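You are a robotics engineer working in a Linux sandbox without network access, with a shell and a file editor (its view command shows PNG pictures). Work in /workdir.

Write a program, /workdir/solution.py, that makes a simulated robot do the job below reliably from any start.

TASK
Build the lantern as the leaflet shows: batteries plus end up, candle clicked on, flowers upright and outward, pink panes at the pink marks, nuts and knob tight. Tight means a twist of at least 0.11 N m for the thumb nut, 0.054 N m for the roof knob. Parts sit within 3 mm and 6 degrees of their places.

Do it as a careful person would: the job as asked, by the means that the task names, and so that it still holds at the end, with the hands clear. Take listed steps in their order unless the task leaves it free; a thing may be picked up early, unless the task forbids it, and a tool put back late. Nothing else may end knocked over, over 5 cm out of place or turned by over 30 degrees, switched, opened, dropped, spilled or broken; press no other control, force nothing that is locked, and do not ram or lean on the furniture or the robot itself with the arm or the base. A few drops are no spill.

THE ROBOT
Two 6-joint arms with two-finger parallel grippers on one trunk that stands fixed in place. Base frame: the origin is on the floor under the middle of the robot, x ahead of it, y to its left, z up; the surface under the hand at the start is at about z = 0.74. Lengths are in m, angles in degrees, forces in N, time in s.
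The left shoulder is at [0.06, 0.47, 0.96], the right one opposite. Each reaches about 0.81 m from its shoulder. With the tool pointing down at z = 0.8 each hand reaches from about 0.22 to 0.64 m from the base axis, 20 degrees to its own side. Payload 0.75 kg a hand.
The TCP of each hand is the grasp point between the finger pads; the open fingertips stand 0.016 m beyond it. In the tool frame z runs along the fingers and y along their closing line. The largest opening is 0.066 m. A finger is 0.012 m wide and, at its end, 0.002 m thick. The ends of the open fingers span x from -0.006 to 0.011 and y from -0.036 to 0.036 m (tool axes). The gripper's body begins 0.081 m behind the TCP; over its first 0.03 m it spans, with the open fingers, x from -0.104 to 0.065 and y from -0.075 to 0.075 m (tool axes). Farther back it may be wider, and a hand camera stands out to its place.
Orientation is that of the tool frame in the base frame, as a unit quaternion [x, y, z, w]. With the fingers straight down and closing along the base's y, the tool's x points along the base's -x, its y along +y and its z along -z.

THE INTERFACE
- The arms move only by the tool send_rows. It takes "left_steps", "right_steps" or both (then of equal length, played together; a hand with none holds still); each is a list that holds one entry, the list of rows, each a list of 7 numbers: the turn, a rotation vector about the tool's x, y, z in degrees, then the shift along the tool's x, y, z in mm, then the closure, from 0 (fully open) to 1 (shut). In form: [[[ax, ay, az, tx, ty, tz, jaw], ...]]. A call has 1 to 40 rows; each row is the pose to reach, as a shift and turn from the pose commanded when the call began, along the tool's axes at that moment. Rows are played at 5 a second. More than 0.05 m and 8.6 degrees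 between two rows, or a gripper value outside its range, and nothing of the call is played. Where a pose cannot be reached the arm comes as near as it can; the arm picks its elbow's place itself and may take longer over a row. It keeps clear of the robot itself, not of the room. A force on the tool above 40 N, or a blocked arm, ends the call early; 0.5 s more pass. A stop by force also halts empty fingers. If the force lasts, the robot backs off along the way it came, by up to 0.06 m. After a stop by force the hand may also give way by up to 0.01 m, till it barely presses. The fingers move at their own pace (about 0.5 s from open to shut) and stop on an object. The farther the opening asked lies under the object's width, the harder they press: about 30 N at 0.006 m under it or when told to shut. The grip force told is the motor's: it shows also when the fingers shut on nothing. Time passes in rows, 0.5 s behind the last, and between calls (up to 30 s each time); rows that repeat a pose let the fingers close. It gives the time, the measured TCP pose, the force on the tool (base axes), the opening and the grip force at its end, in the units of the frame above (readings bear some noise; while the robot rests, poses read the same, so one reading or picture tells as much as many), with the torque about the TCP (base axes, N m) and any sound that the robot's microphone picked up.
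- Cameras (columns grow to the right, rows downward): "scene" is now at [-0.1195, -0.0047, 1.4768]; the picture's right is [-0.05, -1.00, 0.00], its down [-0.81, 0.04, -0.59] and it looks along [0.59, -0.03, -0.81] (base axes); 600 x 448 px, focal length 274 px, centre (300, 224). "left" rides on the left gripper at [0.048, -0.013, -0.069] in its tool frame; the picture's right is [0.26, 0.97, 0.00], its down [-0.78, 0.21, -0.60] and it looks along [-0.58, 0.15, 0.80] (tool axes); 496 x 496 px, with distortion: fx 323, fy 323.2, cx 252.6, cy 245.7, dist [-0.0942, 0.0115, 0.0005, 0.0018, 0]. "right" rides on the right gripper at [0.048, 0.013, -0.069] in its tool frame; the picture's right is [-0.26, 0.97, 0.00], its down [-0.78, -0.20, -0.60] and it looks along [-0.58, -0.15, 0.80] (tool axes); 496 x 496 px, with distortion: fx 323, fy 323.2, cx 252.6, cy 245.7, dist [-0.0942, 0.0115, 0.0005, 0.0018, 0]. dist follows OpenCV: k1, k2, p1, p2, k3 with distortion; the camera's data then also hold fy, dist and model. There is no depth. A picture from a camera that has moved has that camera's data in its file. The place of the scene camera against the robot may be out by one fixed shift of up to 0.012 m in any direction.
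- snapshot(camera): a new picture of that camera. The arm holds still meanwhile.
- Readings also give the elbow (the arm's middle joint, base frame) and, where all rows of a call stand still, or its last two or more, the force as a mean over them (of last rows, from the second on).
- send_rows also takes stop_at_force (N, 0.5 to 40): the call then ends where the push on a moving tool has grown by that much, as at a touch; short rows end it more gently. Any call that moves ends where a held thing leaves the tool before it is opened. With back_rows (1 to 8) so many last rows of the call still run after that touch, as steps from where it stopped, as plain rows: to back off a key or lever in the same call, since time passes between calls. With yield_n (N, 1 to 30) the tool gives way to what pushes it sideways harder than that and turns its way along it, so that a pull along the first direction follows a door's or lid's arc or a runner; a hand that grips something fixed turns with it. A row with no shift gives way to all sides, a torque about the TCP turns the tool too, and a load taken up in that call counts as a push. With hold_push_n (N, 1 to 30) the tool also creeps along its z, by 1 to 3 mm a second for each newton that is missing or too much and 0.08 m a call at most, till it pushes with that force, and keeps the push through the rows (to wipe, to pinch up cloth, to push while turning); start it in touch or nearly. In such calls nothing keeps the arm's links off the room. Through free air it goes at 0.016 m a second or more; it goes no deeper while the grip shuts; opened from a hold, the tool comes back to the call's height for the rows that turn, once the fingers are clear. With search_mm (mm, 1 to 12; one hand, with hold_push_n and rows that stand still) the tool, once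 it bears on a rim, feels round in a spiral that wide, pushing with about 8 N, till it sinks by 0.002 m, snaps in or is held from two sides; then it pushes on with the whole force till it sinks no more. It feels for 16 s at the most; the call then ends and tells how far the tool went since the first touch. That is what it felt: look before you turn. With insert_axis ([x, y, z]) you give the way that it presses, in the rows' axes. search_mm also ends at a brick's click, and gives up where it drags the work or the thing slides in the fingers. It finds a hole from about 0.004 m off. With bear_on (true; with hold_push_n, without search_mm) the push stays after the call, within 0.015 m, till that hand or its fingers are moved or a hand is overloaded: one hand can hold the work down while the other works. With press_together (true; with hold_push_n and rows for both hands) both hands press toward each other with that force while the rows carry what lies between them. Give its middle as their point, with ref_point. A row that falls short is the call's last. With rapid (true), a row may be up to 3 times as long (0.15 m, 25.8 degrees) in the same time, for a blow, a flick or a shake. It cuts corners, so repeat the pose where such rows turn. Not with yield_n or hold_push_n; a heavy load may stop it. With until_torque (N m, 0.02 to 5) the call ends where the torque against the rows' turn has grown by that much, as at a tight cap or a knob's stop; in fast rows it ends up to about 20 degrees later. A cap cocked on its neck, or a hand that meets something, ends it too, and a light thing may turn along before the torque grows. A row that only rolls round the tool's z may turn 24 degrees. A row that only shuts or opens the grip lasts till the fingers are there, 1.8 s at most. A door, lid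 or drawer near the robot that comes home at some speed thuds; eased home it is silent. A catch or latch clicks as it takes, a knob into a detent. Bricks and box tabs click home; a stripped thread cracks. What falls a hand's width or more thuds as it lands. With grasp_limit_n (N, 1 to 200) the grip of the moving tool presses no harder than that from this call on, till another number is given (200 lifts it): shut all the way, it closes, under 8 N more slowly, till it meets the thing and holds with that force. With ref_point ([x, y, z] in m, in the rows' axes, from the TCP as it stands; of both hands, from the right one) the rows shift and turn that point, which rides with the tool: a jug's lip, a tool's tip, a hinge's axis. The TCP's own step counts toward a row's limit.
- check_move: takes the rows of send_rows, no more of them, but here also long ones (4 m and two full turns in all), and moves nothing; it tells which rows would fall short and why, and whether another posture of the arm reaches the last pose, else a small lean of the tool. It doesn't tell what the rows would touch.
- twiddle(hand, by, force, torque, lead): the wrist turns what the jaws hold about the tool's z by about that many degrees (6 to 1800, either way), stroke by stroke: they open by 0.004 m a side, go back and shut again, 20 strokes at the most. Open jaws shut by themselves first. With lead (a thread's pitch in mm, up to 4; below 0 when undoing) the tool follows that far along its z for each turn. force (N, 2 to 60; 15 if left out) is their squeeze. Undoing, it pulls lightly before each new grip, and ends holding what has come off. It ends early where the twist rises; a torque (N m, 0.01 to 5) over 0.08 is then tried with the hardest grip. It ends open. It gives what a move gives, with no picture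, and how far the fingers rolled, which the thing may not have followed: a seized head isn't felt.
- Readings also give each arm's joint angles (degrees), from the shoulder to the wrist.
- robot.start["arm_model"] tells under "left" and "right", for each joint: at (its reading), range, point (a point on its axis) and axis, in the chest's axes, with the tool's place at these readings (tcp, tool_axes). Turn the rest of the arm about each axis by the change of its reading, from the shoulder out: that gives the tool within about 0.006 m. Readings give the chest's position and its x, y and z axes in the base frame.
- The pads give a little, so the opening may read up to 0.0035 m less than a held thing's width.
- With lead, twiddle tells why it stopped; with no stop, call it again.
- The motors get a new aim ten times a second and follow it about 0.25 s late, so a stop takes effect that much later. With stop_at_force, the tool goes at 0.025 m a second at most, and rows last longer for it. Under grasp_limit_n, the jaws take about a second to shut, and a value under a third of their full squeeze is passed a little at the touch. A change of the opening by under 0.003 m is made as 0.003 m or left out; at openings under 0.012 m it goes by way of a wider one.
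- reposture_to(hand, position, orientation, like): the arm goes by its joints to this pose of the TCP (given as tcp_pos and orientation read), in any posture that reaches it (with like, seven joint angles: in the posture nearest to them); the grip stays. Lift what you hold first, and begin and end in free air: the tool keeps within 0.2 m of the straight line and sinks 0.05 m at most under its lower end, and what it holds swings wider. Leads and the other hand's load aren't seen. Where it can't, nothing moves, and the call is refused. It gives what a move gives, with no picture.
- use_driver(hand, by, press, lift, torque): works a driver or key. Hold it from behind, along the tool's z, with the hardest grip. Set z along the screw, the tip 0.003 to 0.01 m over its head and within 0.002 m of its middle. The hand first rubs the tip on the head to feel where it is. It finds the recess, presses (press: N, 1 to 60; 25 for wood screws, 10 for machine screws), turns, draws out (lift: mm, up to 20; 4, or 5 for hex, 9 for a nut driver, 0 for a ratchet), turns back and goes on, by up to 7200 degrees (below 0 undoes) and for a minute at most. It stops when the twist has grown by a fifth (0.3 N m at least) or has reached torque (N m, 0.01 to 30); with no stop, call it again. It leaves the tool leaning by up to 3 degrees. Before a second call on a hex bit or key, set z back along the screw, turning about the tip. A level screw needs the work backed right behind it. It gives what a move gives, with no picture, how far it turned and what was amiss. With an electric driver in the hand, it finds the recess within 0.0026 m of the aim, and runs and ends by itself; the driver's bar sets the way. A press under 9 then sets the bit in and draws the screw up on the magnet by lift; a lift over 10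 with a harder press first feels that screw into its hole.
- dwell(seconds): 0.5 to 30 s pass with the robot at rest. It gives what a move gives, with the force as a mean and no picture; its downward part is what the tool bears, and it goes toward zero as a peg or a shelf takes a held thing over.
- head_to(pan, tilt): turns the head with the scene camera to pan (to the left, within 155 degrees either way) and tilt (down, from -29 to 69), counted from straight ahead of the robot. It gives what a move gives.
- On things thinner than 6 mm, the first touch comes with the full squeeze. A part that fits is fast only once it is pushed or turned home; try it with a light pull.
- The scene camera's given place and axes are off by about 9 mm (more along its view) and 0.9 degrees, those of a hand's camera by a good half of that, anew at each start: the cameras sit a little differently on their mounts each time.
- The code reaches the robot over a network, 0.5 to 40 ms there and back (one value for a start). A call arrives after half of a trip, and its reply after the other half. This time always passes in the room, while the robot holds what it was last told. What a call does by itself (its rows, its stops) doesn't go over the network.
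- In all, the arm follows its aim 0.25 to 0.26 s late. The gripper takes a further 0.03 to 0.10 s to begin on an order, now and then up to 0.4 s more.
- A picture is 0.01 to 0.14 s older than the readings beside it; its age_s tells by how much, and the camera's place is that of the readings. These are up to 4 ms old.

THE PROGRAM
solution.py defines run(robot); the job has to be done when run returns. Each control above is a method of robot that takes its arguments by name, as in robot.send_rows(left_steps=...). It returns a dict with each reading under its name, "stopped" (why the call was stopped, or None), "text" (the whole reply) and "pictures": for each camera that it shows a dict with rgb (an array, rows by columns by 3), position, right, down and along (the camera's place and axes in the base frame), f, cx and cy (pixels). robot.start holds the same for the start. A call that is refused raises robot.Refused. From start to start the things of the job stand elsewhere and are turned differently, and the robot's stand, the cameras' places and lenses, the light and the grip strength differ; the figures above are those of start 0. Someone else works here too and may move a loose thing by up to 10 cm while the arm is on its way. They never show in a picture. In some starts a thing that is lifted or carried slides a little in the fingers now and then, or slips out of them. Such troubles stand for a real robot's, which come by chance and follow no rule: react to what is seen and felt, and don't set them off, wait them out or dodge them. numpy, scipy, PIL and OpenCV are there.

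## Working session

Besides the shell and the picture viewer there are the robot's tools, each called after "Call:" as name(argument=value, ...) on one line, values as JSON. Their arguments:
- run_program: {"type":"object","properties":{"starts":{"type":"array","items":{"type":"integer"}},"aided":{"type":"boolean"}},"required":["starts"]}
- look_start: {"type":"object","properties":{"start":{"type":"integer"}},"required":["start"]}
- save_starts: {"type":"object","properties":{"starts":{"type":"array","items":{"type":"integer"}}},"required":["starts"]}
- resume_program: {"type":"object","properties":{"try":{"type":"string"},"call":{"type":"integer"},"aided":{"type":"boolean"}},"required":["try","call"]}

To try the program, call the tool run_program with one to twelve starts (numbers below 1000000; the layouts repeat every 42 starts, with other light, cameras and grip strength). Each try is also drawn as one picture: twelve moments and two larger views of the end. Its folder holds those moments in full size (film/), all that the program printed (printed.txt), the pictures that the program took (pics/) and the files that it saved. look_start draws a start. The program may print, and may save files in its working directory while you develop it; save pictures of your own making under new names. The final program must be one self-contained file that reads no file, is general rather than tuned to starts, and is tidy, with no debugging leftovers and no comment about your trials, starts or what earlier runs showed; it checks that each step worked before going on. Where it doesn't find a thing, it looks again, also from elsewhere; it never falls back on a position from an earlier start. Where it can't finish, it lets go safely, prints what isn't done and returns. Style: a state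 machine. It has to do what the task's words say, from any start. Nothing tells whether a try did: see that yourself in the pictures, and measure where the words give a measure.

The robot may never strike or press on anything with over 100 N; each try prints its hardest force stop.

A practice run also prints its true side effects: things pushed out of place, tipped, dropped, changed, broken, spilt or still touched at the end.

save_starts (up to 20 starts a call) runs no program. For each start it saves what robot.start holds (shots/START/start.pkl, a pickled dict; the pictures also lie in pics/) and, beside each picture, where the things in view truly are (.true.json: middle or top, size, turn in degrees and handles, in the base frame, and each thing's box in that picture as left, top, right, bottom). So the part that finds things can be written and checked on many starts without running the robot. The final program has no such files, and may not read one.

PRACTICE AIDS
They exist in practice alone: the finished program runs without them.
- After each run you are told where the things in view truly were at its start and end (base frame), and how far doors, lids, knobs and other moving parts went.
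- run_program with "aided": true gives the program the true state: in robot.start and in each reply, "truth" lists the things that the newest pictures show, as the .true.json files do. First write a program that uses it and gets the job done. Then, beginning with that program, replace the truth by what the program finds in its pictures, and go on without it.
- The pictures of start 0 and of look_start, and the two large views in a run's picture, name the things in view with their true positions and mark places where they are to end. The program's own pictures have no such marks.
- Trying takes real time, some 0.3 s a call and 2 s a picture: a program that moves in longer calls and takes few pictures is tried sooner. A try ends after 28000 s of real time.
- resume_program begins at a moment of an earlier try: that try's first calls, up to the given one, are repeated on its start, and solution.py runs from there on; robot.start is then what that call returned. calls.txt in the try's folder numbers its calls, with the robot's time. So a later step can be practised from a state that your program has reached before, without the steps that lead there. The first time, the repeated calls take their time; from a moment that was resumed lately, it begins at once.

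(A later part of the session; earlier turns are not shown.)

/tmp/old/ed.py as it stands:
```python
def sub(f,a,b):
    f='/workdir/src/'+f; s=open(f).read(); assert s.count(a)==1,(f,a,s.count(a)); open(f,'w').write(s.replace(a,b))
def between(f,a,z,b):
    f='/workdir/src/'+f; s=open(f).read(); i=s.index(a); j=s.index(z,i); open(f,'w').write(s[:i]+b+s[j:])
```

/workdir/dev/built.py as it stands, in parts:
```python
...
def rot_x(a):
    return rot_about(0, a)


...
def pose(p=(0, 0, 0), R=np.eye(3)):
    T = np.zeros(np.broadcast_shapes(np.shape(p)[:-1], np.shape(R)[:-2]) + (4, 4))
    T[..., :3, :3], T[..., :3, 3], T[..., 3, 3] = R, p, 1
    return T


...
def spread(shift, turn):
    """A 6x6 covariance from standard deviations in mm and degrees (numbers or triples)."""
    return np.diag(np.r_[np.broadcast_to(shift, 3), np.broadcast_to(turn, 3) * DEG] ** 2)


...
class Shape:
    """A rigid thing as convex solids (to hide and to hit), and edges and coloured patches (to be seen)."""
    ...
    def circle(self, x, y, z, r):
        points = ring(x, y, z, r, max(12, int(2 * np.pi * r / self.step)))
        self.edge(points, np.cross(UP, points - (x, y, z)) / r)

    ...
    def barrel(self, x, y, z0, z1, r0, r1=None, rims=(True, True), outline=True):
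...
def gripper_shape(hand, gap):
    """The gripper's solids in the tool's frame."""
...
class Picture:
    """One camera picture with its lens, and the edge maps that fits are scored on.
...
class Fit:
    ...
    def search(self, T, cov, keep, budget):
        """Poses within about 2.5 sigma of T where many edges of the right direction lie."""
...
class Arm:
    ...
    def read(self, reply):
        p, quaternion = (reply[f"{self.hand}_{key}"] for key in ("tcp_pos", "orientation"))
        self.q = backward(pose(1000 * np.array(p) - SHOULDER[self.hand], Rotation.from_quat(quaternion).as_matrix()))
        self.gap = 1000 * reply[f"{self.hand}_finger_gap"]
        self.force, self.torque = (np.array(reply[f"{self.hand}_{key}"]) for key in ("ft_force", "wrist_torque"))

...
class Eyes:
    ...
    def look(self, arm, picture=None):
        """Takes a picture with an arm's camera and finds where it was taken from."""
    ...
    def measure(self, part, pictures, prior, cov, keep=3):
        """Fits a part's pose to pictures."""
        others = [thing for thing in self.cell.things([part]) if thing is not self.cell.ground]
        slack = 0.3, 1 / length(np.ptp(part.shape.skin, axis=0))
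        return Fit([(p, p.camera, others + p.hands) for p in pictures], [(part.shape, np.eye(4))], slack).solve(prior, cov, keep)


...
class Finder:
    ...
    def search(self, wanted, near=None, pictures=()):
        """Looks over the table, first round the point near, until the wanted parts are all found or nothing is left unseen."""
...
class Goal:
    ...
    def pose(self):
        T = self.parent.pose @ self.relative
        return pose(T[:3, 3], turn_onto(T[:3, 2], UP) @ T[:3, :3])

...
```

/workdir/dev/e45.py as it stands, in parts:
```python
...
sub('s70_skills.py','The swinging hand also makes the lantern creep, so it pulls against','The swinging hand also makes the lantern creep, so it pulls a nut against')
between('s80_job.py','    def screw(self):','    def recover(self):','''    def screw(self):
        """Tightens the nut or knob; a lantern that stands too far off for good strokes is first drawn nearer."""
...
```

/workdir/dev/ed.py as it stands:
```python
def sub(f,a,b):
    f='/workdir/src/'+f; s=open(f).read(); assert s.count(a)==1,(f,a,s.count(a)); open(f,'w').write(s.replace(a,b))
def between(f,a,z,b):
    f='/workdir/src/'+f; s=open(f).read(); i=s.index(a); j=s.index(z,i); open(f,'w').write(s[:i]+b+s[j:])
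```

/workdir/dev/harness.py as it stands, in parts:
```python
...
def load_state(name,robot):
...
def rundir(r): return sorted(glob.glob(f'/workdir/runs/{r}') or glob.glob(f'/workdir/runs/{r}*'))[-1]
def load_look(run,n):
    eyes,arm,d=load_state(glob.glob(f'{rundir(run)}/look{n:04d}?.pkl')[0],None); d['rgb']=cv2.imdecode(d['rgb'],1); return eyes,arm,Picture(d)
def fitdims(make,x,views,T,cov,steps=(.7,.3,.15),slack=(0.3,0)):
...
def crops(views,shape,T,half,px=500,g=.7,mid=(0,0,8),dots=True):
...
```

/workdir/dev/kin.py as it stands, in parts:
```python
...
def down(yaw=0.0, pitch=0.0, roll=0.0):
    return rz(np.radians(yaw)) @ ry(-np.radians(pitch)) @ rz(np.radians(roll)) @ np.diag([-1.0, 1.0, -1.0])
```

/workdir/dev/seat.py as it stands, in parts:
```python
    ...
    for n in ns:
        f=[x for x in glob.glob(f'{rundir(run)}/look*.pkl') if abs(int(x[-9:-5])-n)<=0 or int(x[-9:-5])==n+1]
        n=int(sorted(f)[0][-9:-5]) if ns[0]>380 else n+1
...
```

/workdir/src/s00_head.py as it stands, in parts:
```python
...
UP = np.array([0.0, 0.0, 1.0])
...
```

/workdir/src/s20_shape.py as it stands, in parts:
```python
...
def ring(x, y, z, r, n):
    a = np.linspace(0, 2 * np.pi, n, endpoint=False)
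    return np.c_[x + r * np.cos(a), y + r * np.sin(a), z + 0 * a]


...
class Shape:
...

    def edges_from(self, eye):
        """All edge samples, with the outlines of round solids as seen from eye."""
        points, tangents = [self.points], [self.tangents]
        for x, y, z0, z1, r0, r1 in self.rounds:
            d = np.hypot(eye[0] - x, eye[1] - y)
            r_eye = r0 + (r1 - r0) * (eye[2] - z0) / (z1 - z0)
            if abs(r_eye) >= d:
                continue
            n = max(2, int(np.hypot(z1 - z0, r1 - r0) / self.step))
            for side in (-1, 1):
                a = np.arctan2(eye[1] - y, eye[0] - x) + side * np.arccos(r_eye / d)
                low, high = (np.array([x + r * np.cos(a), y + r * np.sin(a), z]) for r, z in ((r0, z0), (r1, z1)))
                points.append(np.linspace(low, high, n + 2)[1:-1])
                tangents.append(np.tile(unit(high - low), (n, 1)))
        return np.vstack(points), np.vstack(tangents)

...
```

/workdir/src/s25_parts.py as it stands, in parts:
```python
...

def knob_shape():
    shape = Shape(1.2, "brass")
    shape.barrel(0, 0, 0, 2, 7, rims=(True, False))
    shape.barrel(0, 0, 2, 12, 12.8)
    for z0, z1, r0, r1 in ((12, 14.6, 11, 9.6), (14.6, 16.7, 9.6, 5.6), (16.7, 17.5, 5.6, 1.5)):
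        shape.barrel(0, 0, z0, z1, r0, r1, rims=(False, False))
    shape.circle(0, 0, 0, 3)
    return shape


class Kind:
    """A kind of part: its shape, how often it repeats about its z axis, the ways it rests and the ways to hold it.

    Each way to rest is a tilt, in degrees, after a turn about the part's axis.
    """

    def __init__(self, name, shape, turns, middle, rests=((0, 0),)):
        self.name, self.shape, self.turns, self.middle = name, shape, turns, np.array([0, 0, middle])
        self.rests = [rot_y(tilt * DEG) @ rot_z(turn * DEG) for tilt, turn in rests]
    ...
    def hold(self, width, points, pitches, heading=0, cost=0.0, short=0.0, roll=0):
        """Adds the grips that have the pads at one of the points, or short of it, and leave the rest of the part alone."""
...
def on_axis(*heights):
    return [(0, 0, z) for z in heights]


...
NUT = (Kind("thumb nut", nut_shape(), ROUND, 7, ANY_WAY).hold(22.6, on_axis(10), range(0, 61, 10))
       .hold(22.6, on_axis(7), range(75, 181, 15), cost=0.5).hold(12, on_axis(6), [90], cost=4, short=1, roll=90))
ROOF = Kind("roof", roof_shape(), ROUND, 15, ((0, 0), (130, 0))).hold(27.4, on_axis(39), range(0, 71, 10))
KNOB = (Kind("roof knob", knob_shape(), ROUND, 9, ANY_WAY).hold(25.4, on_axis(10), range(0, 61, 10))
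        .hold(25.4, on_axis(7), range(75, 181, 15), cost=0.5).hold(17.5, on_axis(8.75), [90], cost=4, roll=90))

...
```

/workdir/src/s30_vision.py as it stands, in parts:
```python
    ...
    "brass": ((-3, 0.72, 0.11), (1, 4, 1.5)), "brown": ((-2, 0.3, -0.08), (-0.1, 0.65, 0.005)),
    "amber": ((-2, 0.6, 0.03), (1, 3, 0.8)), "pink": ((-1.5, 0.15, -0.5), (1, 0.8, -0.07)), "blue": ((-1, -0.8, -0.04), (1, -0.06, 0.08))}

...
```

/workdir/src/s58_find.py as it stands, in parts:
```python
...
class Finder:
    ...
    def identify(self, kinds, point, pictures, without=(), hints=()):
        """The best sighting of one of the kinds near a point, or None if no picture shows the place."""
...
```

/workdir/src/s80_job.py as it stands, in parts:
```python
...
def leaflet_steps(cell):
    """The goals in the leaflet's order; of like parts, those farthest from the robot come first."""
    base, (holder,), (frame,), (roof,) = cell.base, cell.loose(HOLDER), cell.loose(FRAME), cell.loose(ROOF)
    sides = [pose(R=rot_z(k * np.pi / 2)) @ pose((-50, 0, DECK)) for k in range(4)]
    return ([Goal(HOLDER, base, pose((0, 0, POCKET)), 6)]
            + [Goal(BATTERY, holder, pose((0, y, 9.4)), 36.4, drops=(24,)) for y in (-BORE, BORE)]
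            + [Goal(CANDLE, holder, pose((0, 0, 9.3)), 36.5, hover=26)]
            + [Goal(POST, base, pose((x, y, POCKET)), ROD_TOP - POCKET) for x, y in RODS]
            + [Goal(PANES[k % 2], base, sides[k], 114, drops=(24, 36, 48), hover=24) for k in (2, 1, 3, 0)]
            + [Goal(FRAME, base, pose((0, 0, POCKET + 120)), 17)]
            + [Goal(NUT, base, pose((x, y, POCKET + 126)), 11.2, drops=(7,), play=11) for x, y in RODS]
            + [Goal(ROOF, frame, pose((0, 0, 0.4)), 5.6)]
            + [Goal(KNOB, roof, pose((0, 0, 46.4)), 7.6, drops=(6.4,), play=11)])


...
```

```bash
cd /workdir/runs; f=$(grep -l "\[-230. -161.   -6.\]" 04[45]_start*/printed.txt); echo $f; grep -A42 "\[-230. -161.   -6.\]" $f | cut -c1-200 | head -60
```

```text
044_start98/printed.txt
  seen [-230. -161.   -6.] [(' nut', 66, 97, 2, 179), (' nut', 66, 97, 2, 179), (' nut', 52, 93, 1, 0), ('knob', 32, 90, 0, 0)]
[1734] plan thumb nut
  chain 10.57 hand_over right 7
[1734] pick thumb nut
  before grasp 0.62 156 [ 0.2  -0.21  0.01 -0.1   0.15  0.  ]
  approach miss [-0.31 -0.71  1.76]
  gap 21.4 of 22.6
  in hand [0.49] [-0.09 -0.06 -0.22  0.5  -3.    0.03] wide [{'r': None, 'b': 52}] [-23.74   1.45  -5.26]
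[1744] plan thumb nut
  chain 7.05 hand_over  7
[1744] hand_over thumb nut
  in hand [0.47 0.73] [ 0.12  0.2  -0.75  0.41  0.8   0.  ]  [{'r': None, 'b': None}, {'r': 85, 'b': 67}] [-23.73   1.49  -5.25]
  approach miss [0.23 0.75 1.01]
  gap 21.4 of 22.6
  in hand [0.73 0.54] [-0.    0.25  0.6   0.41  1.04  0.69] wide [{'r': 78, 'b': 69}, {'r': None, 'b': None}] [-23.74   1.57  -5.24]
[1760] plan thumb nut
  chain 0.48 place left 7
[1760] place thumb nut
  in hand [0.75 0.7 ] [ 0.26 -0.12  0.11 -0.07  0.08 -0.13] wide [{'r': 84, 'b': 76}, {'r': 83, 'b': 61}] [-23.79   1.65  -5.21]
  hover miss [-1.17 -0.33 -3.36] [ 1.83 -0.35  0.  ]
  entered [-0.24 -0.6  -4.6 ]
  down 3.0 [-0.4  -0.55 -0.32]
[1781] verify thumb nut
  seat (array([0.81, 0.79]), array([-0.34, -0.97,  6.28,  0.31, -0.01, -0.  ]))
  seated [-0.34 -0.97  6.28  0.31 -0.01 -0.  ] base [-23.44   2.11  -5.28]
[1783] screw thumb nut
  stroke right 397.5 150.0 0.0
  height 6.13 creep [-0.2   0.78] pull [-0.26  0.5 ] aside [ 0.56 -1.24] [-23.96   1.54  -5.48]
  height 5.43 creep [-0.8   1.47] pull [0.   0.31] aside [ 0.91 -2.48] [-24.37   2.38  -6.11]
  height 4.42 creep [-1.    1.36] pull [0.43 0.03] aside [ 0.26 -2.67] [-24.54   3.32  -6.65]
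  height 3.67 creep [-0.17  0.56] pull [0.27 0.26] aside [ 0.35 -2.06] [-24.77   3.63  -6.91]
  height 2.83 creep [-0.31  1.04] pull [0.25 0.02] aside [ 0.59 -2.2 ] [-24.78   4.31  -7.23]
  height 1.95 creep [-0.08  0.3 ] pull [0.09 0.27] aside [ 0.47 -2.15] [-24.76   4.57  -7.35]
  height 0.98 creep [-0.37  0.79] pull [0.17 0.05] aside [ 0.83 -1.95] [-24.8    5.13  -7.58]
  height 0.34 creep [-0.57  0.76] pull [ 0.45 -0.25] aside [ 0.08 -1.09] [-25.07   5.73  -7.89]
  twist [0.   0.24 0.12 0.1  0.18 0.23 0.26 0.27] idle [ 0.02  0.02 -0.02  0.01  0.02] height 0.34 [-24.9    6.89  -8.4 ]
  twist [0.   0.31 0.32 0.23] idle [ 0.02  0.02 -0.02  0.01  0.02] height 0.14 [-24.55   8.6   -8.81]
[1901] advance thumb nut
[1901] choose 
  time 6291 cpu 177
[1901] inspect roof
  seen [-56. 145.  15.] [('roof', 66, 98, 2, 0), ('roof', 66, 98, 2, 0), ('roof', 13, 89, 0, 129), ('roof', 10, 73, 0, 130)]
[1909] plan roof
```

```bash
cd /workdir/dev; cat > t_k4.py <<'EOF'
from harness import *
def make(r0,r1,hb,rb,rh,h):
    s=Shape(1.2,'brass')
    s.barrel(0,0,3-hb,3,rb)
    s.barrel(0,0,3,3+h,r0,r1)
    s.circle(0,0,3-hb,rh)
    return s
rows=[]
for run,ck,looks in (('045_start145',1760,(1757,1760)),('045_start145',2047,(2044,2047)),('045_start145',2339,(2336,2339))):
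    b=load_state(f'{rundir(run)}/ck{ck}.pkl',None); T=b.part.pose
    ps=[]
    for n in looks:
        eyes,arm,p=load_look(run,n); ps.append(eyes.look(arm,p))
    T=T@pose((0,0,15),rot_x(np.pi))
    x,T=fitdims(make,(12.8,12.4,3,7,3,10),ps,T,spread(1.5,1.),slack=(0.7,0.01))
    rows.append(np.hstack(crops(ps,make(*x),T,22,400,g=.7)))
cv2.imwrite('/workdir/v/k2.png',np.hstack(rows[1:])[...,::-1])
EOF
python t_k4.py
```

```text
dims [12.8  12.4   3.    7.    2.85 10.7 ] share [0.54 0.71] pose [-105.53 -424.17    6.48] [-0.    0.01 -1.  ]
dims [12.8  12.4   3.15  7.    3.   10.7 ] share [0.68 0.69] pose [-177.19  101.96   18.33] [-0.01  0.   -1.  ]
dims [12.8  12.4   3.15  7.    2.85 10.7 ] share [0.65 0.72] pose [-174.16  102.75   17.89] [-0.  0. -1.]
```

```bash
cd /workdir/dev; cat > t_k5.py <<'EOF'
from harness import *
import re,os
out=[]
for d in sorted(glob.glob('/workdir/runs/04[45]_start*')):
    txt=open(d+'/printed.txt').read(); run=os.path.basename(d)
    for m in re.finditer(r'\[(\d+)\] inspect (roof knob|thumb nut)\n  seen [^\n]*\n\[(\d+)\] plan',txt):
        a,z=int(m[1]),int(m[3])
        looks=sorted(n for n in (int(os.path.basename(f)[4:8]) for f in glob.glob(d+'/look*.pkl')) if a<n<=z)
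        b=load_state(f'{d}/ck{z}.pkl',None); T=b.part.pose
        if T is None: continue
        ps=[]
        for n in looks:
            eyes,arm,p=load_look(run,n); ps.append(eyes.look(arm,p).cut())
        things=[(BASE.shape,b.cell.base.pose)]
        out.append((run,z,m[2],T,ps))
        if 'knob' in m[2]: print(run,z,len(ps),T[:3,3],T[2,2].round(2))
        for p in ps: p.hands=[(gripper_shape(h,66),M) for h,M in zip(HANDS,[t[1] for t in p.hands[1::2]])]
pickle.dump(out,open('/workdir/v/brass.pkl','wb')); print(len(out))
EOF
time python t_k5.py
```

```text
044_start101 2148 2 [ -55.83 -378.62    0.19] 1.0
044_start107 1450 2 [-120.19 -367.91   -0.04] 1.0
044_start110 1530 2 [ -44.76 -337.54    0.32] 1.0
044_start114 1628 2 [ -34.43 -309.09    0.47] 1.0
044_start119 1638 2 [ -40.57 -402.35   -8.35] 0.91
044_start122 1687 2 [-106.26 -372.27    0.22] 1.0
044_start123 1543 2 [ -44.49 -308.49    0.32] 1.0
044_start86 2035 2 [ -58.68 -371.82    0.22] 1.0
044_start89 1584 2 [ -80.09 -334.92    0.97] 1.0
044_start92 1773 2 [-109.02 -367.29    0.39] 1.0
044_start96 1687 2 [ -24.36 -413.48  -10.5 ] 1.0
044_start98 1949 2 [ -68.77 -363.02    0.06] 1.0
045_start126 1612 2 [-143.86 -371.66    0.44] 1.0
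045_start132 1537 2 [-113.24 -341.37    0.19] 1.0
045_start136 1608 2 [-116.77 -409.35   -9.77] 1.0
045_start137 1501 2 [ -53.68 -335.82    0.29] 1.0
045_start139 1494 2 [ -59.19 -397.66   -6.68] 0.86
045_start140 1892 2 [ -67.36 -363.31    0.36] 1.0
045_start144 1996 2 [ -64.67 -355.52    0.2 ] 1.0
045_start145 1760 2 [-105.73 -424.15   -8.8 ] 1.0
045_start145 2047 2 [-177.21  101.71    2.97] 1.0
045_start145 2339 2 [-174.25  102.75    2.58] 1.0
045_start146 1567 2 [-109.5  -334.92    0.23] 1.0
045_start161 1640 2 [ -41.15 -401.23   -7.1 ] 0.9
045_start164 1693 2 [-103.67 -372.74    0.25] 1.0
125
real	0m37.827s
user	0m37.699s
sys	0m1.593s
```

```bash
cd /workdir/dev; cat > t_k6.py <<'EOF'
from harness import *
import s58_find
data=pickle.load(open('/workdir/v/brass.pkl','rb'))
which=sys.argv[1]
for run,z,name,T,ps in data:
    if which not in name: continue
    b=load_state(f'{rundir(run)}/ck{z}.pkl',None)
    kind=b.part.kind; point=b.part.middle
    print(run,z,end=' ')
    s=b.finder.identify((NUT,KNOB),point,ps,[b.part],[])
    if s: print('       ->',s.kind.name,s.pose[:3,3],s.pose[2,2].round(2),round(s.merit,2),s.likely)
EOF
python - <<'EOF'
from ed import *
sub('/workdir/src/s20_shape.py','''    def edges_from(self, eye):''','''    def spot(self, z, r, colour, facing):
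        """A round patch of colour on the z axis that faces up (1) or down (-1)."""
        self.patches.append((colour, ring(0, 0, z, 0.4 * r, 4), np.tile(facing * np.pi * r * r / 4 * UP, (4, 1))))

    def edges_from(self, eye):''')
between('/workdir/src/s25_parts.py','def knob_shape():','class Kind:','''def knob_shape():
    """Either way up it has much the same outline; only the dark bore tells its underside from its dome."""
    shape = Shape(1.2, "brass")
    shape.barrel(0, 0, 0, 3, 7)
    shape.barrel(0, 0, 3, 13, 12.8, 12.5)
    for z0, z1, r0, r1 in ((13, 15.3, 11, 9.6), (15.3, 17.3, 9.6, 5.6), (17.3, 18, 5.6, 1.5)):
        shape.barrel(0, 0, z0, z1, r0, r1, rims=(False, False))
    shape.circle(0, 0, 0, 3)
    shape.spot(0, 3, "unlit", -1)
    shape.spot(18, 3, "lit", 1)
    return shape


''')
sub('/workdir/src/s30_vision.py','''"blue": ((-1, -0.8, -0.04), (1, -0.06, 0.08))}''','''"blue": ((-1, -0.8, -0.04), (1, -0.06, 0.08)),
    "unlit": ((-9, -9, -9), (-1.4, 9, 9)), "lit": ((-1.4, -9, -9), (9, 9, 9))}''')
EOF
sed -n '/def knob_shape/,/class Kind/p' ../src/s25_parts.py; python t_k6.py knob
```

```text
def knob_shape():
    shape = Shape(1.2, "brass")
    shape.barrel(0, 0, 0, 2, 7, rims=(True, False))
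    shape.barrel(0, 0, 2, 12, 12.8)
    for z0, z1, r0, r1 in ((12, 14.6, 11, 9.6), (14.6, 16.7, 9.6, 5.6), (16.7, 17.5, 5.6, 1.5)):
        shape.barrel(0, 0, z0, z1, r0, r1, rims=(False, False))
    shape.circle(0, 0, 0, 3)
    return shape


class Kind:
044_start101 2148   seen [ -56. -379.    9.] [('knob', 65, 92, 2, 0), (' nut', 28, 100, 0, 0), (' nut', 23, 85, 0, 90), ('knob', 23, 79, 1, 179)]
       -> roof knob [ -55.85 -378.62    0.2 ] 1.0 1.02 True
044_start107 1450   seen [-120. -368.    9.] [('knob', 63, 92, 2, 0), (' nut', 32, 98, 1, 0), ('knob', 29, 87, 1, 179), (' nut', 21, 89, 0, 179)]
       -> roof knob [-120.19 -367.91   -0.04] 1.0 1.0 True
044_start110 1530   seen [ -45. -338.    9.] [('knob', 64, 93, 2, 0), (' nut', 29, 96, 0, 0), (' nut', 26, 88, 0, 89), (' nut', 22, 96, 0, 89)]
       -> roof knob [ -44.76 -337.53    0.32] 1.0 1.02 True
044_start114 1628   seen [ -34. -309.    9.] [('knob', 65, 90, 2, 0), ('knob', 33, 92, 1, 179), (' nut', 26, 98, 0, 0), (' nut', 25, 89, 0, 89)]
       -> roof knob [ -34.43 -309.09    0.47] 1.0 1.0 True
044_start119 1638   seen [ -41. -406.   -0.] [('knob', 59, 92, 2, 24), ('knob', 58, 92, 2, 25), ('knob', 41, 95, 1, 59), (' nut', 33, 97, 1, 61)]
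       -> roof knob [ -40.6  -402.37   -8.36] 0.91 0.94 True
044_start122 1687   seen [-106. -372.    9.] [('knob', 60, 88, 2, 0), (' nut', 31, 100, 0, 0), ('knob', 31, 85, 1, 179), (' nut', 30, 85, 0, 179)]
       -> roof knob [-106.27 -372.26    0.22] 1.0 0.96 True
044_start123 1543   seen [ -45. -309.    9.] [('knob', 63, 93, 2, 0), ('knob', 47, 93, 2, 179), (' nut', 27, 99, 0, 0), (' nut', 27, 99, 1, 90)]
       -> roof knob [ -44.49 -308.49    0.32] 1.0 1.0 True
044_start86 2035   seen [ -59. -372.    9.] [('knob', 63, 94, 2, 0), (' nut', 31, 100, 1, 0), ('knob', 26, 92, 1, 179), (' nut', 22, 96, 0, 90)]
       -> roof knob [ -58.68 -371.81    0.22] 1.0 1.01 True
044_start89 1584   seen [ -80. -335.   10.] [('knob', 62, 93, 2, 0), ('knob', 47, 81, 2, 179), (' nut', 27, 100, 0, 0), (' nut', 26, 94, 1, 89)]
       -> roof knob [ -79.72 -335.      0.27] 1.0 0.99 True
044_start92 1773   seen [-109. -367.    9.] [('knob', 56, 94, 2, 0), ('knob', 37, 92, 1, 179), (' nut', 28, 100, 0, 0), (' nut', 25, 91, 1, 89)]
       -> roof knob [-109.02 -367.28    0.39] 1.0 0.94 True
044_start96 1687   seen [ -24. -413.   -2.] [('knob', 52, 96, 2, 0), ('knob', 41, 95, 2, 179), (' nut', 28, 100, 0, 0), (' nut', 22, 98, 0, 90)]
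       -> roof knob [ -24.34 -413.48  -10.51] 1.0 0.91 True
044_start98 1949   seen [ -69. -363.    9.] [('knob', 69, 92, 2, 1), (' nut', 28, 98, 1, 0), (' nut', 26, 88, 0, 179), ('knob', 27, 77, 1, 179)]
       -> roof knob [ -68.77 -363.01    0.06] 1.0 1.06 True
045_start126 1612   seen [-144. -372.    9.] [('knob', 64, 93, 2, 0), ('knob', 48, 96, 2, 179), (' nut', 23, 98, 0, 0), (' nut', 21, 97, 0, 90)]
       -> roof knob [-143.85 -371.66    0.44] 1.0 1.01 True
045_start132 1537   seen [-113. -341.    9.] [('knob', 62, 90, 2, 0), (' nut', 28, 99, 0, 0), (' nut', 27, 89, 1, 90), ('knob', 30, 78, 1, 179)]
       -> roof knob [-113.23 -341.38    0.19] 1.0 0.98 True
045_start136 1608   seen [-116. -410.   -1.] [('knob', 49, 96, 2, 0), ('knob', 52, 96, 2, 4), ('knob', 37, 92, 2, 179), ('knob', 31, 91, 1, 37)]
       -> roof knob [-116.18 -409.31  -10.69] 1.0 0.88 True
045_start137 1501   seen [ -54. -336.    9.] [('knob', 65, 92, 2, 0), ('knob', 34, 89, 1, 179), (' nut', 24, 99, 0, 0), (' nut', 27, 89, 1, 90)]
       -> roof knob [ -53.68 -335.82    0.29] 1.0 1.02 True
045_start139 1494   seen [ -59. -402.    1.] [('knob', 49, 97, 2, 30), ('knob', 47, 96, 2, 24), ('knob', 44, 96, 1, 45), (' nut', 35, 100, 1, 22)]
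       -> roof knob [ -59.18 -397.66   -6.68] 0.86 0.85 True
045_start140 1892   seen [ -67. -363.    9.] [('knob', 66, 99, 2, 0), ('knob', 34, 87, 1, 179), (' nut', 22, 100, 0, 0), ('knob', 31, 81, 1, 89)]
       -> roof knob [ -67.36 -363.31    0.36] 1.0 1.05 True
045_start144 1996   seen [ -65. -356.    9.] [('knob', 54, 88, 2, 0), (' nut', 28, 89, 1, 0), (' nut', 25, 86, 0, 90), ('knob', 27, 80, 0, 179)]
       -> roof knob [ -64.7  -355.52    0.21] 1.0 0.89 True
045_start145 1760   seen [-106. -424.    0.] [('knob', 52, 90, 2, 179), ('knob', 47, 83, 1, 0), ('knob', 36, 67, 1, 90), ('knob', 32, 66, 1, 89)]
       -> roof knob [-105.47 -424.27    6.12] -1.0 0.86 True
045_start145 2047   seen [-177.  102.   12.] [('knob', 51, 98, 2, 179), ('knob', 50, 92, 1, 0), (' nut', 26, 93, 0, 0), (' nut', 26, 92, 0, 89)]
       -> roof knob [-177.28  101.98   17.44] -1.0 0.89 True
045_start145 2339   seen [-174.  103.   12.] [('knob', 55, 97, 2, 179), ('knob', 51, 94, 1, 0), (' nut', 28, 99, 0, 0), ('knob', 29, 89, 1, 89)]
       -> roof knob [-174.2   102.7    17.23] -1.0 0.92 True
045_start146 1567   seen [-109. -335.    9.] [('knob', 61, 94, 2, 0), ('knob', 43, 92, 2, 179), (' nut', 31, 98, 1, 0), (' nut', 21, 95, 0, 89)]
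       -> roof knob [-109.5  -334.92    0.23] 1.0 0.99 True
045_start161 1640   seen [ -40. -405.    1.] [('knob', 63, 97, 2, 26), ('knob', 63, 97, 2, 26), ('knob', 35, 96, 1, 39), ('knob', 34, 95, 1, 89)]
       -> roof knob [ -41.14 -401.26   -7.27] 0.9 0.99 True
045_start164 1693   seen [-104. -373.    9.] [('knob', 67, 95, 2, 0), ('knob', 33, 94, 1, 179), (' nut', 26, 100, 0, 0), (' nut', 19, 98, 1, 89)]
       -> roof knob [-103.67 -372.73    0.26] 1.0 1.05 TrueTraceback (most recent call last):
  File "<stdin>", line 2, in <module>
  File "/workdir/dev/ed.py", line 2, in sub
    f='/workdir/src/'+f; s=open(f).read(); assert s.count(a)==1,(f,a,s.count(a)); open(f,'w').write(s.replace(a,b))
                           ~~~~^^^
FileNotFoundError: [Errno 2] No such file or directory: '/workdir/src//workdir/src/s20_shape.py'
```

```bash
cd /workdir/dev; python - <<'EOF'
from ed import *
sub('s20_shape.py','''    def edges_from(self, eye):''','''    def spot(self, z, r, colour, facing):
        """A round patch of colour on the z axis that faces up (1) or down (-1)."""
        self.patches.append((colour, ring(0, 0, z, 0.4 * r, 4), np.tile(facing * np.pi * r * r / 4 * UP, (4, 1))))

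    def edges_from(self, eye):''')
between('s25_parts.py','def knob_shape():','class Kind:','''def knob_shape():
    """Either way up it has much the same outline; the dark bore tells its underside from its dome."""
    shape = Shape(1.2, "brass")
    shape.barrel(0, 0, 0, 3, 7)
    shape.barrel(0, 0, 3, 13, 12.8, 12.5)
    for z0, z1, r0, r1 in ((13, 15.3, 11, 9.6), (15.3, 17.3, 9.6, 5.6), (17.3, 18, 5.6, 1.5)):
        shape.barrel(0, 0, z0, z1, r0, r1, rims=(False, False))
    shape.circle(0, 0, 0, 3)
    shape.spot(0, 3, "unlit", -1)
    shape.spot(18, 3, "lit", 1)
    return shape


''')
sub('s30_vision.py','''"blue": ((-1, -0.8, -0.04), (1, -0.06, 0.08))}''','''"blue": ((-1, -0.8, -0.04), (1, -0.06, 0.08)),
    "unlit": ((-9, -9, -9), (-1.4, 9, 9)), "lit": ((-1.4, -9, -9), (9, 9, 9))}''')
EOF
sed -n '/def knob_shape/,/class Kind/p' ../src/s25_parts.py
sed -i 's/\[b.part\],\[\])/[b.part],[Sighting(kind,T,spread(2,4),0.04)])/' t_k6.py; python t_k6.py knob | paste - - | cut -c1-230
```

```text
def knob_shape():
    """Either way up it has much the same outline; the dark bore tells its underside from its dome."""
    shape = Shape(1.2, "brass")
    shape.barrel(0, 0, 0, 3, 7)
    shape.barrel(0, 0, 3, 13, 12.8, 12.5)
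    for z0, z1, r0, r1 in ((13, 15.3, 11, 9.6), (15.3, 17.3, 9.6, 5.6), (17.3, 18, 5.6, 1.5)):
        shape.barrel(0, 0, z0, z1, r0, r1, rims=(False, False))
    shape.circle(0, 0, 0, 3)
    shape.spot(0, 3, "unlit", -1)
    shape.spot(18, 3, "lit", 1)
    return shape


class Kind:
044_start101 2148   seen [ -56. -379.    9.] [('knob', 65, 94, 2, 0), ('knob', 68, 93, 2, 3), (' nut', 28, 100, 0, 0), ('knob', 39, 64, 1, 179)]	       -> roof knob [ -55.88 -378.88   -0.03] 1.0 1.03 True
044_start107 1450   seen [-120. -368.    9.] [('knob', 60, 95, 2, 0), ('knob', 64, 94, 2, 2), (' nut', 32, 98, 1, 0), (' nut', 21, 89, 0, 179)]	       -> roof knob [-120.23 -367.68   -0.09] 1.0 0.98 True
044_start110 1530   seen [ -45. -338.    9.] [('knob', 62, 95, 2, 0), ('knob', 63, 95, 2, 2), (' nut', 29, 96, 0, 0), ('knob', 35, 70, 1, 179)]	       -> roof knob [ -44.81 -337.74    0.06] 1.0 1.0 True
044_start114 1628   seen [ -34. -309.    9.] [('knob', 64, 92, 2, 0), ('knob', 65, 93, 2, 1), (' nut', 26, 98, 0, 0), ('knob', 36, 66, 1, 179)]	       -> roof knob [ -34.39 -309.38    0.25] 1.0 1.02 True
044_start119 1638   seen [ -41. -406.   -0.] [('knob', 63, 95, 2, 24), ('knob', 63, 94, 2, 24), ('knob', 63, 95, 2, 24), ('knob', 32, 95, 0, 0)]	       -> roof knob [ -40.36 -402.24   -9.04] 0.91 0.98 True
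044_start122 1687   seen [-106. -372.    9.] [('knob', 62, 93, 2, 0), ('knob', 63, 93, 2, 1), (' nut', 31, 100, 0, 0), (' nut', 30, 85, 0, 179)]	       -> roof knob [-106.16 -372.54    0.04] 1.0 0.99 True
044_start123 1543   seen [ -45. -309.    9.] [('knob', 68, 95, 2, 0), ('knob', 69, 94, 2, 0), (' nut', 27, 99, 0, 0), (' nut', 27, 99, 1, 90)]	       -> roof knob [ -44.54 -308.42    0.12] 1.0 1.07 True
044_start86 2035   seen [ -59. -372.    9.] [('knob', 65, 95, 2, 0), ('knob', 65, 95, 2, 1), (' nut', 31, 100, 1, 0), ('knob', 35, 70, 1, 179)]	       -> roof knob [ -58.53 -371.93   -0.04] 1.0 1.04 True
044_start89 1584   seen [ -80. -335.   10.] [('knob', 65, 93, 2, 1), ('knob', 67, 93, 2, 2), (' nut', 27, 100, 0, 0), ('knob', 39, 67, 2, 179)]	       -> roof knob [ -79.83 -335.15    0.15] 1.0 1.03 True
044_start92 1773   seen [-109. -367.    9.] [('knob', 59, 94, 2, 0), ('knob', 59, 94, 2, 1), (' nut', 28, 100, 0, 0), (' nut', 25, 91, 1, 89)]	       -> roof knob [-108.65 -367.51    0.16] 1.0 0.97 True
044_start96 1687   seen [ -24. -413.   -2.] [('knob', 54, 98, 2, 0), ('knob', 55, 98, 2, 2), (' nut', 28, 100, 0, 0), ('knob', 35, 71, 1, 179)]	       -> roof knob [ -24.44 -413.53  -10.65] 1.0 0.94 True
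044_start98 1949   seen [ -69. -363.    9.] [('knob', 68, 95, 2, 0), ('knob', 69, 95, 2, 1), (' nut', 28, 98, 1, 0), (' nut', 26, 88, 0, 179)]	       -> roof knob [ -68.98 -363.15   -0.13] 1.0 1.07 True
045_start126 1612   seen [-144. -372.    9.] [('knob', 64, 96, 2, 0), ('knob', 65, 96, 2, 0), ('knob', 41, 72, 2, 179), (' nut', 23, 98, 0, 0)]	       -> roof knob [-143.82 -371.5     0.19] 1.0 1.03 True
045_start132 1537   seen [-113. -341.    9.] [('knob', 65, 94, 2, 0), ('knob', 66, 94, 2, 1), (' nut', 28, 99, 0, 0), (' nut', 27, 89, 1, 90)]	       -> roof knob [-113.24 -341.04   -0.08] 1.0 1.03 True
045_start136 1608   seen [-116. -410.   -1.] [('knob', 51, 98, 2, 0), ('knob', 51, 98, 2, 0), (' nut', 21, 100, 0, 0), (' nut', 26, 87, 0, 89)]	       -> roof knob [-116.37 -409.52  -10.81] 1.0 0.91 True
045_start137 1501   seen [ -54. -336.    9.] [('knob', 64, 93, 2, 0), ('knob', 64, 94, 2, 1), (' nut', 24, 100, 0, 0), ('knob', 38, 65, 1, 179)]	       -> roof knob [ -53.71 -336.01    0.1 ] 1.0 1.02 True
045_start139 1494   seen [ -59. -402.    1.] [('knob', 48, 97, 2, 31), ('knob', 48, 97, 2, 29), ('knob', 48, 97, 2, 29), ('knob', 41, 97, 1, 42)]	       -> roof knob [ -59.16 -396.96   -7.35] 0.86 0.85 True
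045_start140 1892   seen [ -67. -363.    9.] [('knob', 64, 97, 2, 0), ('knob', 64, 99, 2, 1), ('knob', 42, 74, 2, 179), (' nut', 22, 100, 0, 0)]	       -> roof knob [ -67.38 -363.28    0.15] 1.0 1.03 True
045_start144 1996   seen [ -65. -356.    9.] [('knob', 61, 88, 2, 0), ('knob', 57, 89, 2, 2), (' nut', 28, 89, 1, 0), (' nut', 25, 86, 0, 90)]	       -> roof knob [ -64.62 -355.05   -0.06] 1.0 0.96 True
045_start145 1760   seen [-106. -424.    0.] [('knob', 60, 89, 2, 179), ('knob', 62, 79, 2, 2), ('knob', 61, 71, 2, 1), ('knob', 34, 62, 1, 90)]	       -> roof knob [-105.5  -424.14    6.83] -1.0 0.94 True
045_start145 2047   seen [-177.  102.   12.] [('knob', 65, 100, 2, 179), ('knob', 63, 83, 2, 0), ('knob', 50, 76, 1, 0), (' nut', 26, 93, 0, 0)]	       -> roof knob [-177.21  101.93   18.2 ] -1.0 1.03 True
045_start145 2339   seen [-174.  103.   12.] [('knob', 64, 99, 2, 179), ('knob', 69, 83, 2, 1), ('knob', 68, 74, 2, 0), (' nut', 28, 99, 0, 0)]	       -> roof knob [-174.1   102.78   17.99] -1.0 1.02 True
045_start146 1567   seen [-109. -335.    9.] [('knob', 59, 96, 2, 0), ('knob', 61, 95, 2, 2), (' nut', 31, 98, 1, 0), (' nut', 21, 95, 0, 89)]	       -> roof knob [-109.31 -335.01    0.02] 1.0 0.98 True
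045_start161 1640   seen [ -40. -405.    1.] [('knob', 58, 96, 2, 26), ('knob', 59, 97, 2, 26), ('knob', 58, 96, 2, 27), ('knob', 38, 96, 2, 35)]	       -> roof knob [ -40.92 -400.74   -7.91] 0.89 0.94 True
045_start164 1693   seen [-104. -373.    9.] [('knob', 65, 94, 2, 0), ('knob', 66, 96, 2, 1), (' nut', 26, 100, 0, 0), (' nut', 19, 98, 1, 89)]	       -> roof knob [-103.84 -372.57    0.02] 1.0 1.03 True
```

```bash
cd /workdir/dev; python - <<'EOF'
from ed import *
between('s20_shape.py','    def spot(self','    def edges_from','''    def spot(self, z, colour, area):
        """A small patch of colour on the z axis that counts as much as the area; a negative one faces down."""
        self.patches.append((colour, ring(0, 0, z, 1.0, 4), np.tile(area / 4 * UP, (4, 1))))

''')
sub('s25_parts.py','''    shape.spot(0, 3, "unlit", -1)
    shape.spot(18, 3, "lit", 1)''','''    shape.spot(0, "unlit", -600)
    shape.spot(18, "lit", 600)''')
sub('s25_parts.py','''.hold(25.4, on_axis(7), range(75, 181, 15), cost=0.5).hold(17.5, on_axis(8.75), [90], cost=4, roll=90))''','''.hold(25.4, on_axis(7.5), range(75, 181, 15), cost=0.5).hold(18, on_axis(9), [90], cost=4, roll=90))''')
EOF
python t_k6.py knob | paste - - | cut -c1-230 | grep -E "145|144|139|136|126"
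cat > t_k7.py <<'EOF'
from harness import *
import re,os
def old():
    shape = Shape(1.2, "brass")
    shape.barrel(0, 0, 0, 2, 7, rims=(True, False))
    shape.barrel(0, 0, 2, 12, 12.8)
    for z0, z1, r0, r1 in ((12, 14.6, 11, 9.6), (14.6, 16.7, 9.6, 5.6), (16.7, 17.5, 5.6, 1.5)):
        shape.barrel(0, 0, z0, z1, r0, r1, rims=(False, False))
    shape.circle(0, 0, 0, 3)
    return shape
O=old(); N=KNOB.shape
for d in sorted(glob.glob('/workdir/runs/04[45]_start*')):
    txt=open(d+'/printed.txt').read(); run=os.path.basename(d)
    m=re.search(r'\[(\d+)\] advance roof knob',txt)
    if not m: continue
    z=int(m[1])
    fs=sorted(f for f in glob.glob(d+'/look*.pkl') if int(os.path.basename(f)[4:8])<=z)[-2:]
    ps=[]
    for f in fs:
        eyes,arm,dd=load_state(f,None); dd['rgb']=cv2.imdecode(dd['rgb'],1); ps.append(eyes.look(arm,Picture(dd)))
    cell=eyes.cell; roof=next(p for p in cell.parts if p.kind is ROOF); k=next(p for p in cell.parts if p.kind is KNOB)
    G=roof.pose@pose((0,0,46.4)); res=[]
    for S in (O,N):
        k.shape=S; mm=eyes.measure(k,ps,pose(np.r_[G[:2,3],k.pose[2,3]]),spread((1,1,1.5),1)); res.append((mm.shares,round(mm.pose[2,3]-G[2,3],2)))
    print(run,res)
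EOF
python t_k7.py
```

```text
044_start107 1450   seen [-120. -368.    9.] [('knob', 60, 96, 2, 0), ('knob', 64, 96, 2, 2), (' nut', 32, 98, 1, 0), (' nut', 21, 89, 0, 179)]	       -> roof knob [-120.23 -367.68   -0.09] 1.0 0.99 True
045_start126 1612   seen [-144. -372.    9.] [('knob', 64, 97, 2, 0), ('knob', 65, 97, 2, 0), (' nut', 23, 98, 0, 0), ('knob', 41, 52, 2, 179)]	       -> roof knob [-143.82 -371.5     0.19] 1.0 1.03 True
045_start136 1608   seen [-116. -410.   -1.] [('knob', 51, 98, 2, 0), ('knob', 51, 98, 2, 0), (' nut', 21, 100, 0, 0), (' nut', 26, 87, 0, 89)]	       -> roof knob [-116.37 -409.52  -10.81] 1.0 0.91 True
045_start139 1494   seen [ -59. -402.    1.] [('knob', 48, 98, 2, 31), ('knob', 48, 98, 2, 29), ('knob', 48, 98, 2, 29), ('knob', 41, 98, 1, 42)]	       -> roof knob [ -59.16 -396.96   -7.35] 0.86 0.85 True
045_start144 1996   seen [ -65. -356.    9.] [('knob', 61, 91, 2, 0), ('knob', 57, 92, 2, 2), (' nut', 28, 89, 1, 0), (' nut', 25, 86, 0, 90)]	       -> roof knob [ -64.62 -355.05   -0.06] 1.0 0.97 True
045_start145 1760   seen [-106. -424.    0.] [('knob', 60, 94, 2, 179), ('knob', 62, 65, 2, 2), ('knob', 61, 55, 2, 1), ('knob', 34, 59, 1, 90)]	       -> roof knob [-105.5  -424.14    6.83] -1.0 0.96 True
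045_start145 2047   seen [-177.  102.   12.] [('knob', 65, 100, 2, 179), ('knob', 63, 70, 2, 0), ('knob', 50, 54, 1, 0), (' nut', 26, 93, 0, 0)]	       -> roof knob [-177.21  101.93   18.2 ] -1.0 1.03 True
045_start145 2339   seen [-174.  103.   12.] [('knob', 64, 99, 2, 179), ('knob', 69, 65, 2, 1), ('knob', 68, 54, 2, 0), (' nut', 28, 99, 0, 0)]	       -> roof knob [-174.1   102.78   17.99] -1.0 1.02 True
044_start101 [(array([0.66, 0.56]), np.float64(0.69)), (array([0.64, 0.6 ]), np.float64(-0.31))]
044_start107 [(array([0.6 , 0.57]), np.float64(0.5)), (array([0.58, 0.57]), np.float64(-0.44))]
044_start110 [(array([0.58, 0.54]), np.float64(0.91)), (array([0.51, 0.55]), np.float64(-0.31))]
044_start114 [(array([0.62, 0.6 ]), np.float64(0.66)), (array([0.59, 0.6 ]), np.float64(-0.35))]
044_start119 [(array([0.41, 0.56]), np.float64(0.3)), (array([0.53, 0.58]), np.float64(-0.72))]
044_start122 [(array([0.65, 0.45]), np.float64(0.56)), (array([0.63, 0.52]), np.float64(-0.54))]
044_start123 [(array([0.61, 0.5 ]), np.float64(0.47)), (array([0.59, 0.47]), np.float64(-0.58))]
044_start86 [(array([0.44, 0.6 ]), np.float64(0.83)), (array([0.39, 0.6 ]), np.float64(0.19))]
044_start89 [(array([0.68, 0.57]), np.float64(0.52)), (array([0.6 , 0.58]), np.float64(-0.3))]
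044_start92 [(array([0.6 , 0.58]), np.float64(0.42)), (array([0.6 , 0.59]), np.float64(-0.53))]
044_start96 [(array([0.49, 0.56]), np.float64(0.52)), (array([0.43, 0.56]), np.float64(-0.44))]
044_start98 [(array([0.67, 0.58]), np.float64(0.71)), (array([0.64, 0.57]), np.float64(-0.38))]
045_start126 [(array([0.66, 0.53]), np.float64(0.61)), (array([0.65, 0.53]), np.float64(-0.47))]
045_start132 [(array([0.65, 0.63]), np.float64(0.61)), (array([0.62, 0.62]), np.float64(-0.45))]
045_start136 [(array([0.46, 0.57]), np.float64(0.88)), (array([0.35, 0.59]), np.float64(0.05))]
045_start137 [(array([0.63, 0.37]), np.float64(0.23)), (array([0.59, 0.52]), np.float64(-0.86))]
045_start139 [(array([0.5 , 0.62]), np.float64(0.61)), (array([0.52, 0.62]), np.float64(-0.35))]
045_start140 [(array([0.66, 0.64]), np.float64(0.54)), (array([0.62, 0.58]), np.float64(-0.39))]
045_start144 [(array([0.39, 0.57]), np.float64(0.5)), (array([0.4, 0.6]), np.float64(-0.44))]
045_start146 [(array([0.51, 0.59]), np.float64(0.67)), (array([0.5 , 0.62]), np.float64(-0.39))]
045_start161 [(array([0.52, 0.62]), np.float64(0.68)), (array([0.41, 0.6 ]), np.float64(-0.37))]
045_start164 [(array([0.64, 0.54]), np.float64(0.6)), (array([0.63, 0.62]), np.float64(-0.37))]
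```

```bash
cd /workdir/dev; python - <<'EOF'
from ed import *
sub('s80_job.py','pose((0, 0, 46.4))','pose((0, 0, 45.5))')
EOF
cd ../runs; for d in 04[2-5]_start*; do echo "$d: $(grep -E '^Trouble' $d/printed.txt | cut -c10- | sort | uniq -c | awk '{$1=$1"x"; print}' | tr '\n' ';' | cut -c1-330)"; done
```

```text
042_start24: 1x the roof slipped out of the fingers;1x the thumb nut is not where it was;
042_start3: 10x found no way to bring the pink pane to its place;1x the arm does not reach;1x the left hand is held back by something;
042_start31: 8x found no thumb nut;1x missed the battery holder;1x the battery holder is not where it was;1x the thumb nut is not in its place;1x the top frame is not seated;1x the turning hand was stopped;
042_start5: 6x found no thumb nut;1x the right arm was stopped: stopped in row 3 (right hand): the arm was blocked (upper arm on something outside); the commanded pose is now the measured one;1x the thumb nut is not in its place;1x the thumb nut is not where it was;1x the turning hand missed its grip;
043_start45: 9x found no way to turn the thumb nut;1x the candle is not where it was;1x the corner post slipped out of the fingers;1x the turning hand missed its grip;
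043_start47: 2x found no way to bring the battery to its place;2x the battery does not go in;3x the battery is not in its place;2x the battery is not where it was;1x the left hand is held back by something;
043_start51: 2x no free way for the right arm;1x the corner post slipped out of the fingers;1x the thumb nut is not where it was;
043_start54: 1x found no way to bring the battery to its place;4x the battery is not in its place;6x the battery is not where it was;
043_start73: 7x found no way to bring the roof knob to its place;1x the roof knob is not in its place;1x the roof knob is not where it was;1x the roof knob slipped out of the fingers;
043_start75: 1x the top frame is not seated;
043_start82: 1x gets no fit grip on the corner post;1x the candle is not where it was;7x the corner post does not go in;1x the corner post is not seated;1x the corner post slipped out of the fingers;
043_start83: 
044_start101: 3x the arm does not reach;4x the battery does not go in;1x the right arm was stopped: stopped in row 4 (right hand): the force on the tool passed its limit at 40 N (the readings are from after the stop); the commanded pose is now the measured one;2x the thumb nut is not where it was;1x the top frame does not go in;
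044_start107: 
044_start110: 1x the turning hand was stopped;
044_start114: 1x found no battery;2x the corner post is not where it was;
044_start119: 1x the right arm was stopped: stopped in row 3 (right hand): the force on the tool passed its limit at 40 N (the readings are from after the stop); the commanded pose is now the measured one;
044_start122: 1x the corner post is not where it was;
044_start123: 
044_start86: 1x found no corner post;1x the battery is not where it was;2x the corner post does not go in;1x the corner post is not seated;1x the corner post is not where it was;1x the corner post slipped out of the fingers;2x the thumb nut is not where it was;
044_start89: 
044_start92: 1x the roof is not where it was;
044_start96: 1x the thumb nut is not where it was;
044_start98: 3x the arm does not reach;1x the right arm was stopped: stopped in row 4 (right hand): the force on the tool passed its limit at 40 N (the readings are from after the stop); the commanded pose is now the measured one;1x the thumb nut is not where it was;1x the turning hand missed its grip;
045_start126: 
045_start132: 1x the corner post slipped out of the fingers;
045_start136: 1x the thumb nut is not where it was;1x the top frame is not seated;
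045_start137: 1x the thumb nut slipped out of the fingers;
045_start139: 2x no free way for the right arm;1x the thumb nut is not where it was;
045_start140: 1x the arm does not reach;2x the blue pane does not go in;1x the right hand is held back by something;1x the turning hand was stopped;
045_start143: 6x found no roof;1x the left hand is held back by something;3x the roof is not in its place;1x the roof slipped out of the fingers;1x the thumb nut is not where it was;1x the turning hand was stopped;
045_start144: 1x the roof knob is not where it was;
045_start145: 1x gets no fit grip on the roof knob;9x the roof knob does not go in;
045_start146: 2x the arm does not reach;1x the corner post slipped out of the fingers;1x the right hand is held back by something;
045_start161: 1x no free way for the left arm;1x the roof slipped out of the fingers;
045_start164: 1x no free way for the right arm;1x the thumb nut is not where it was;
```

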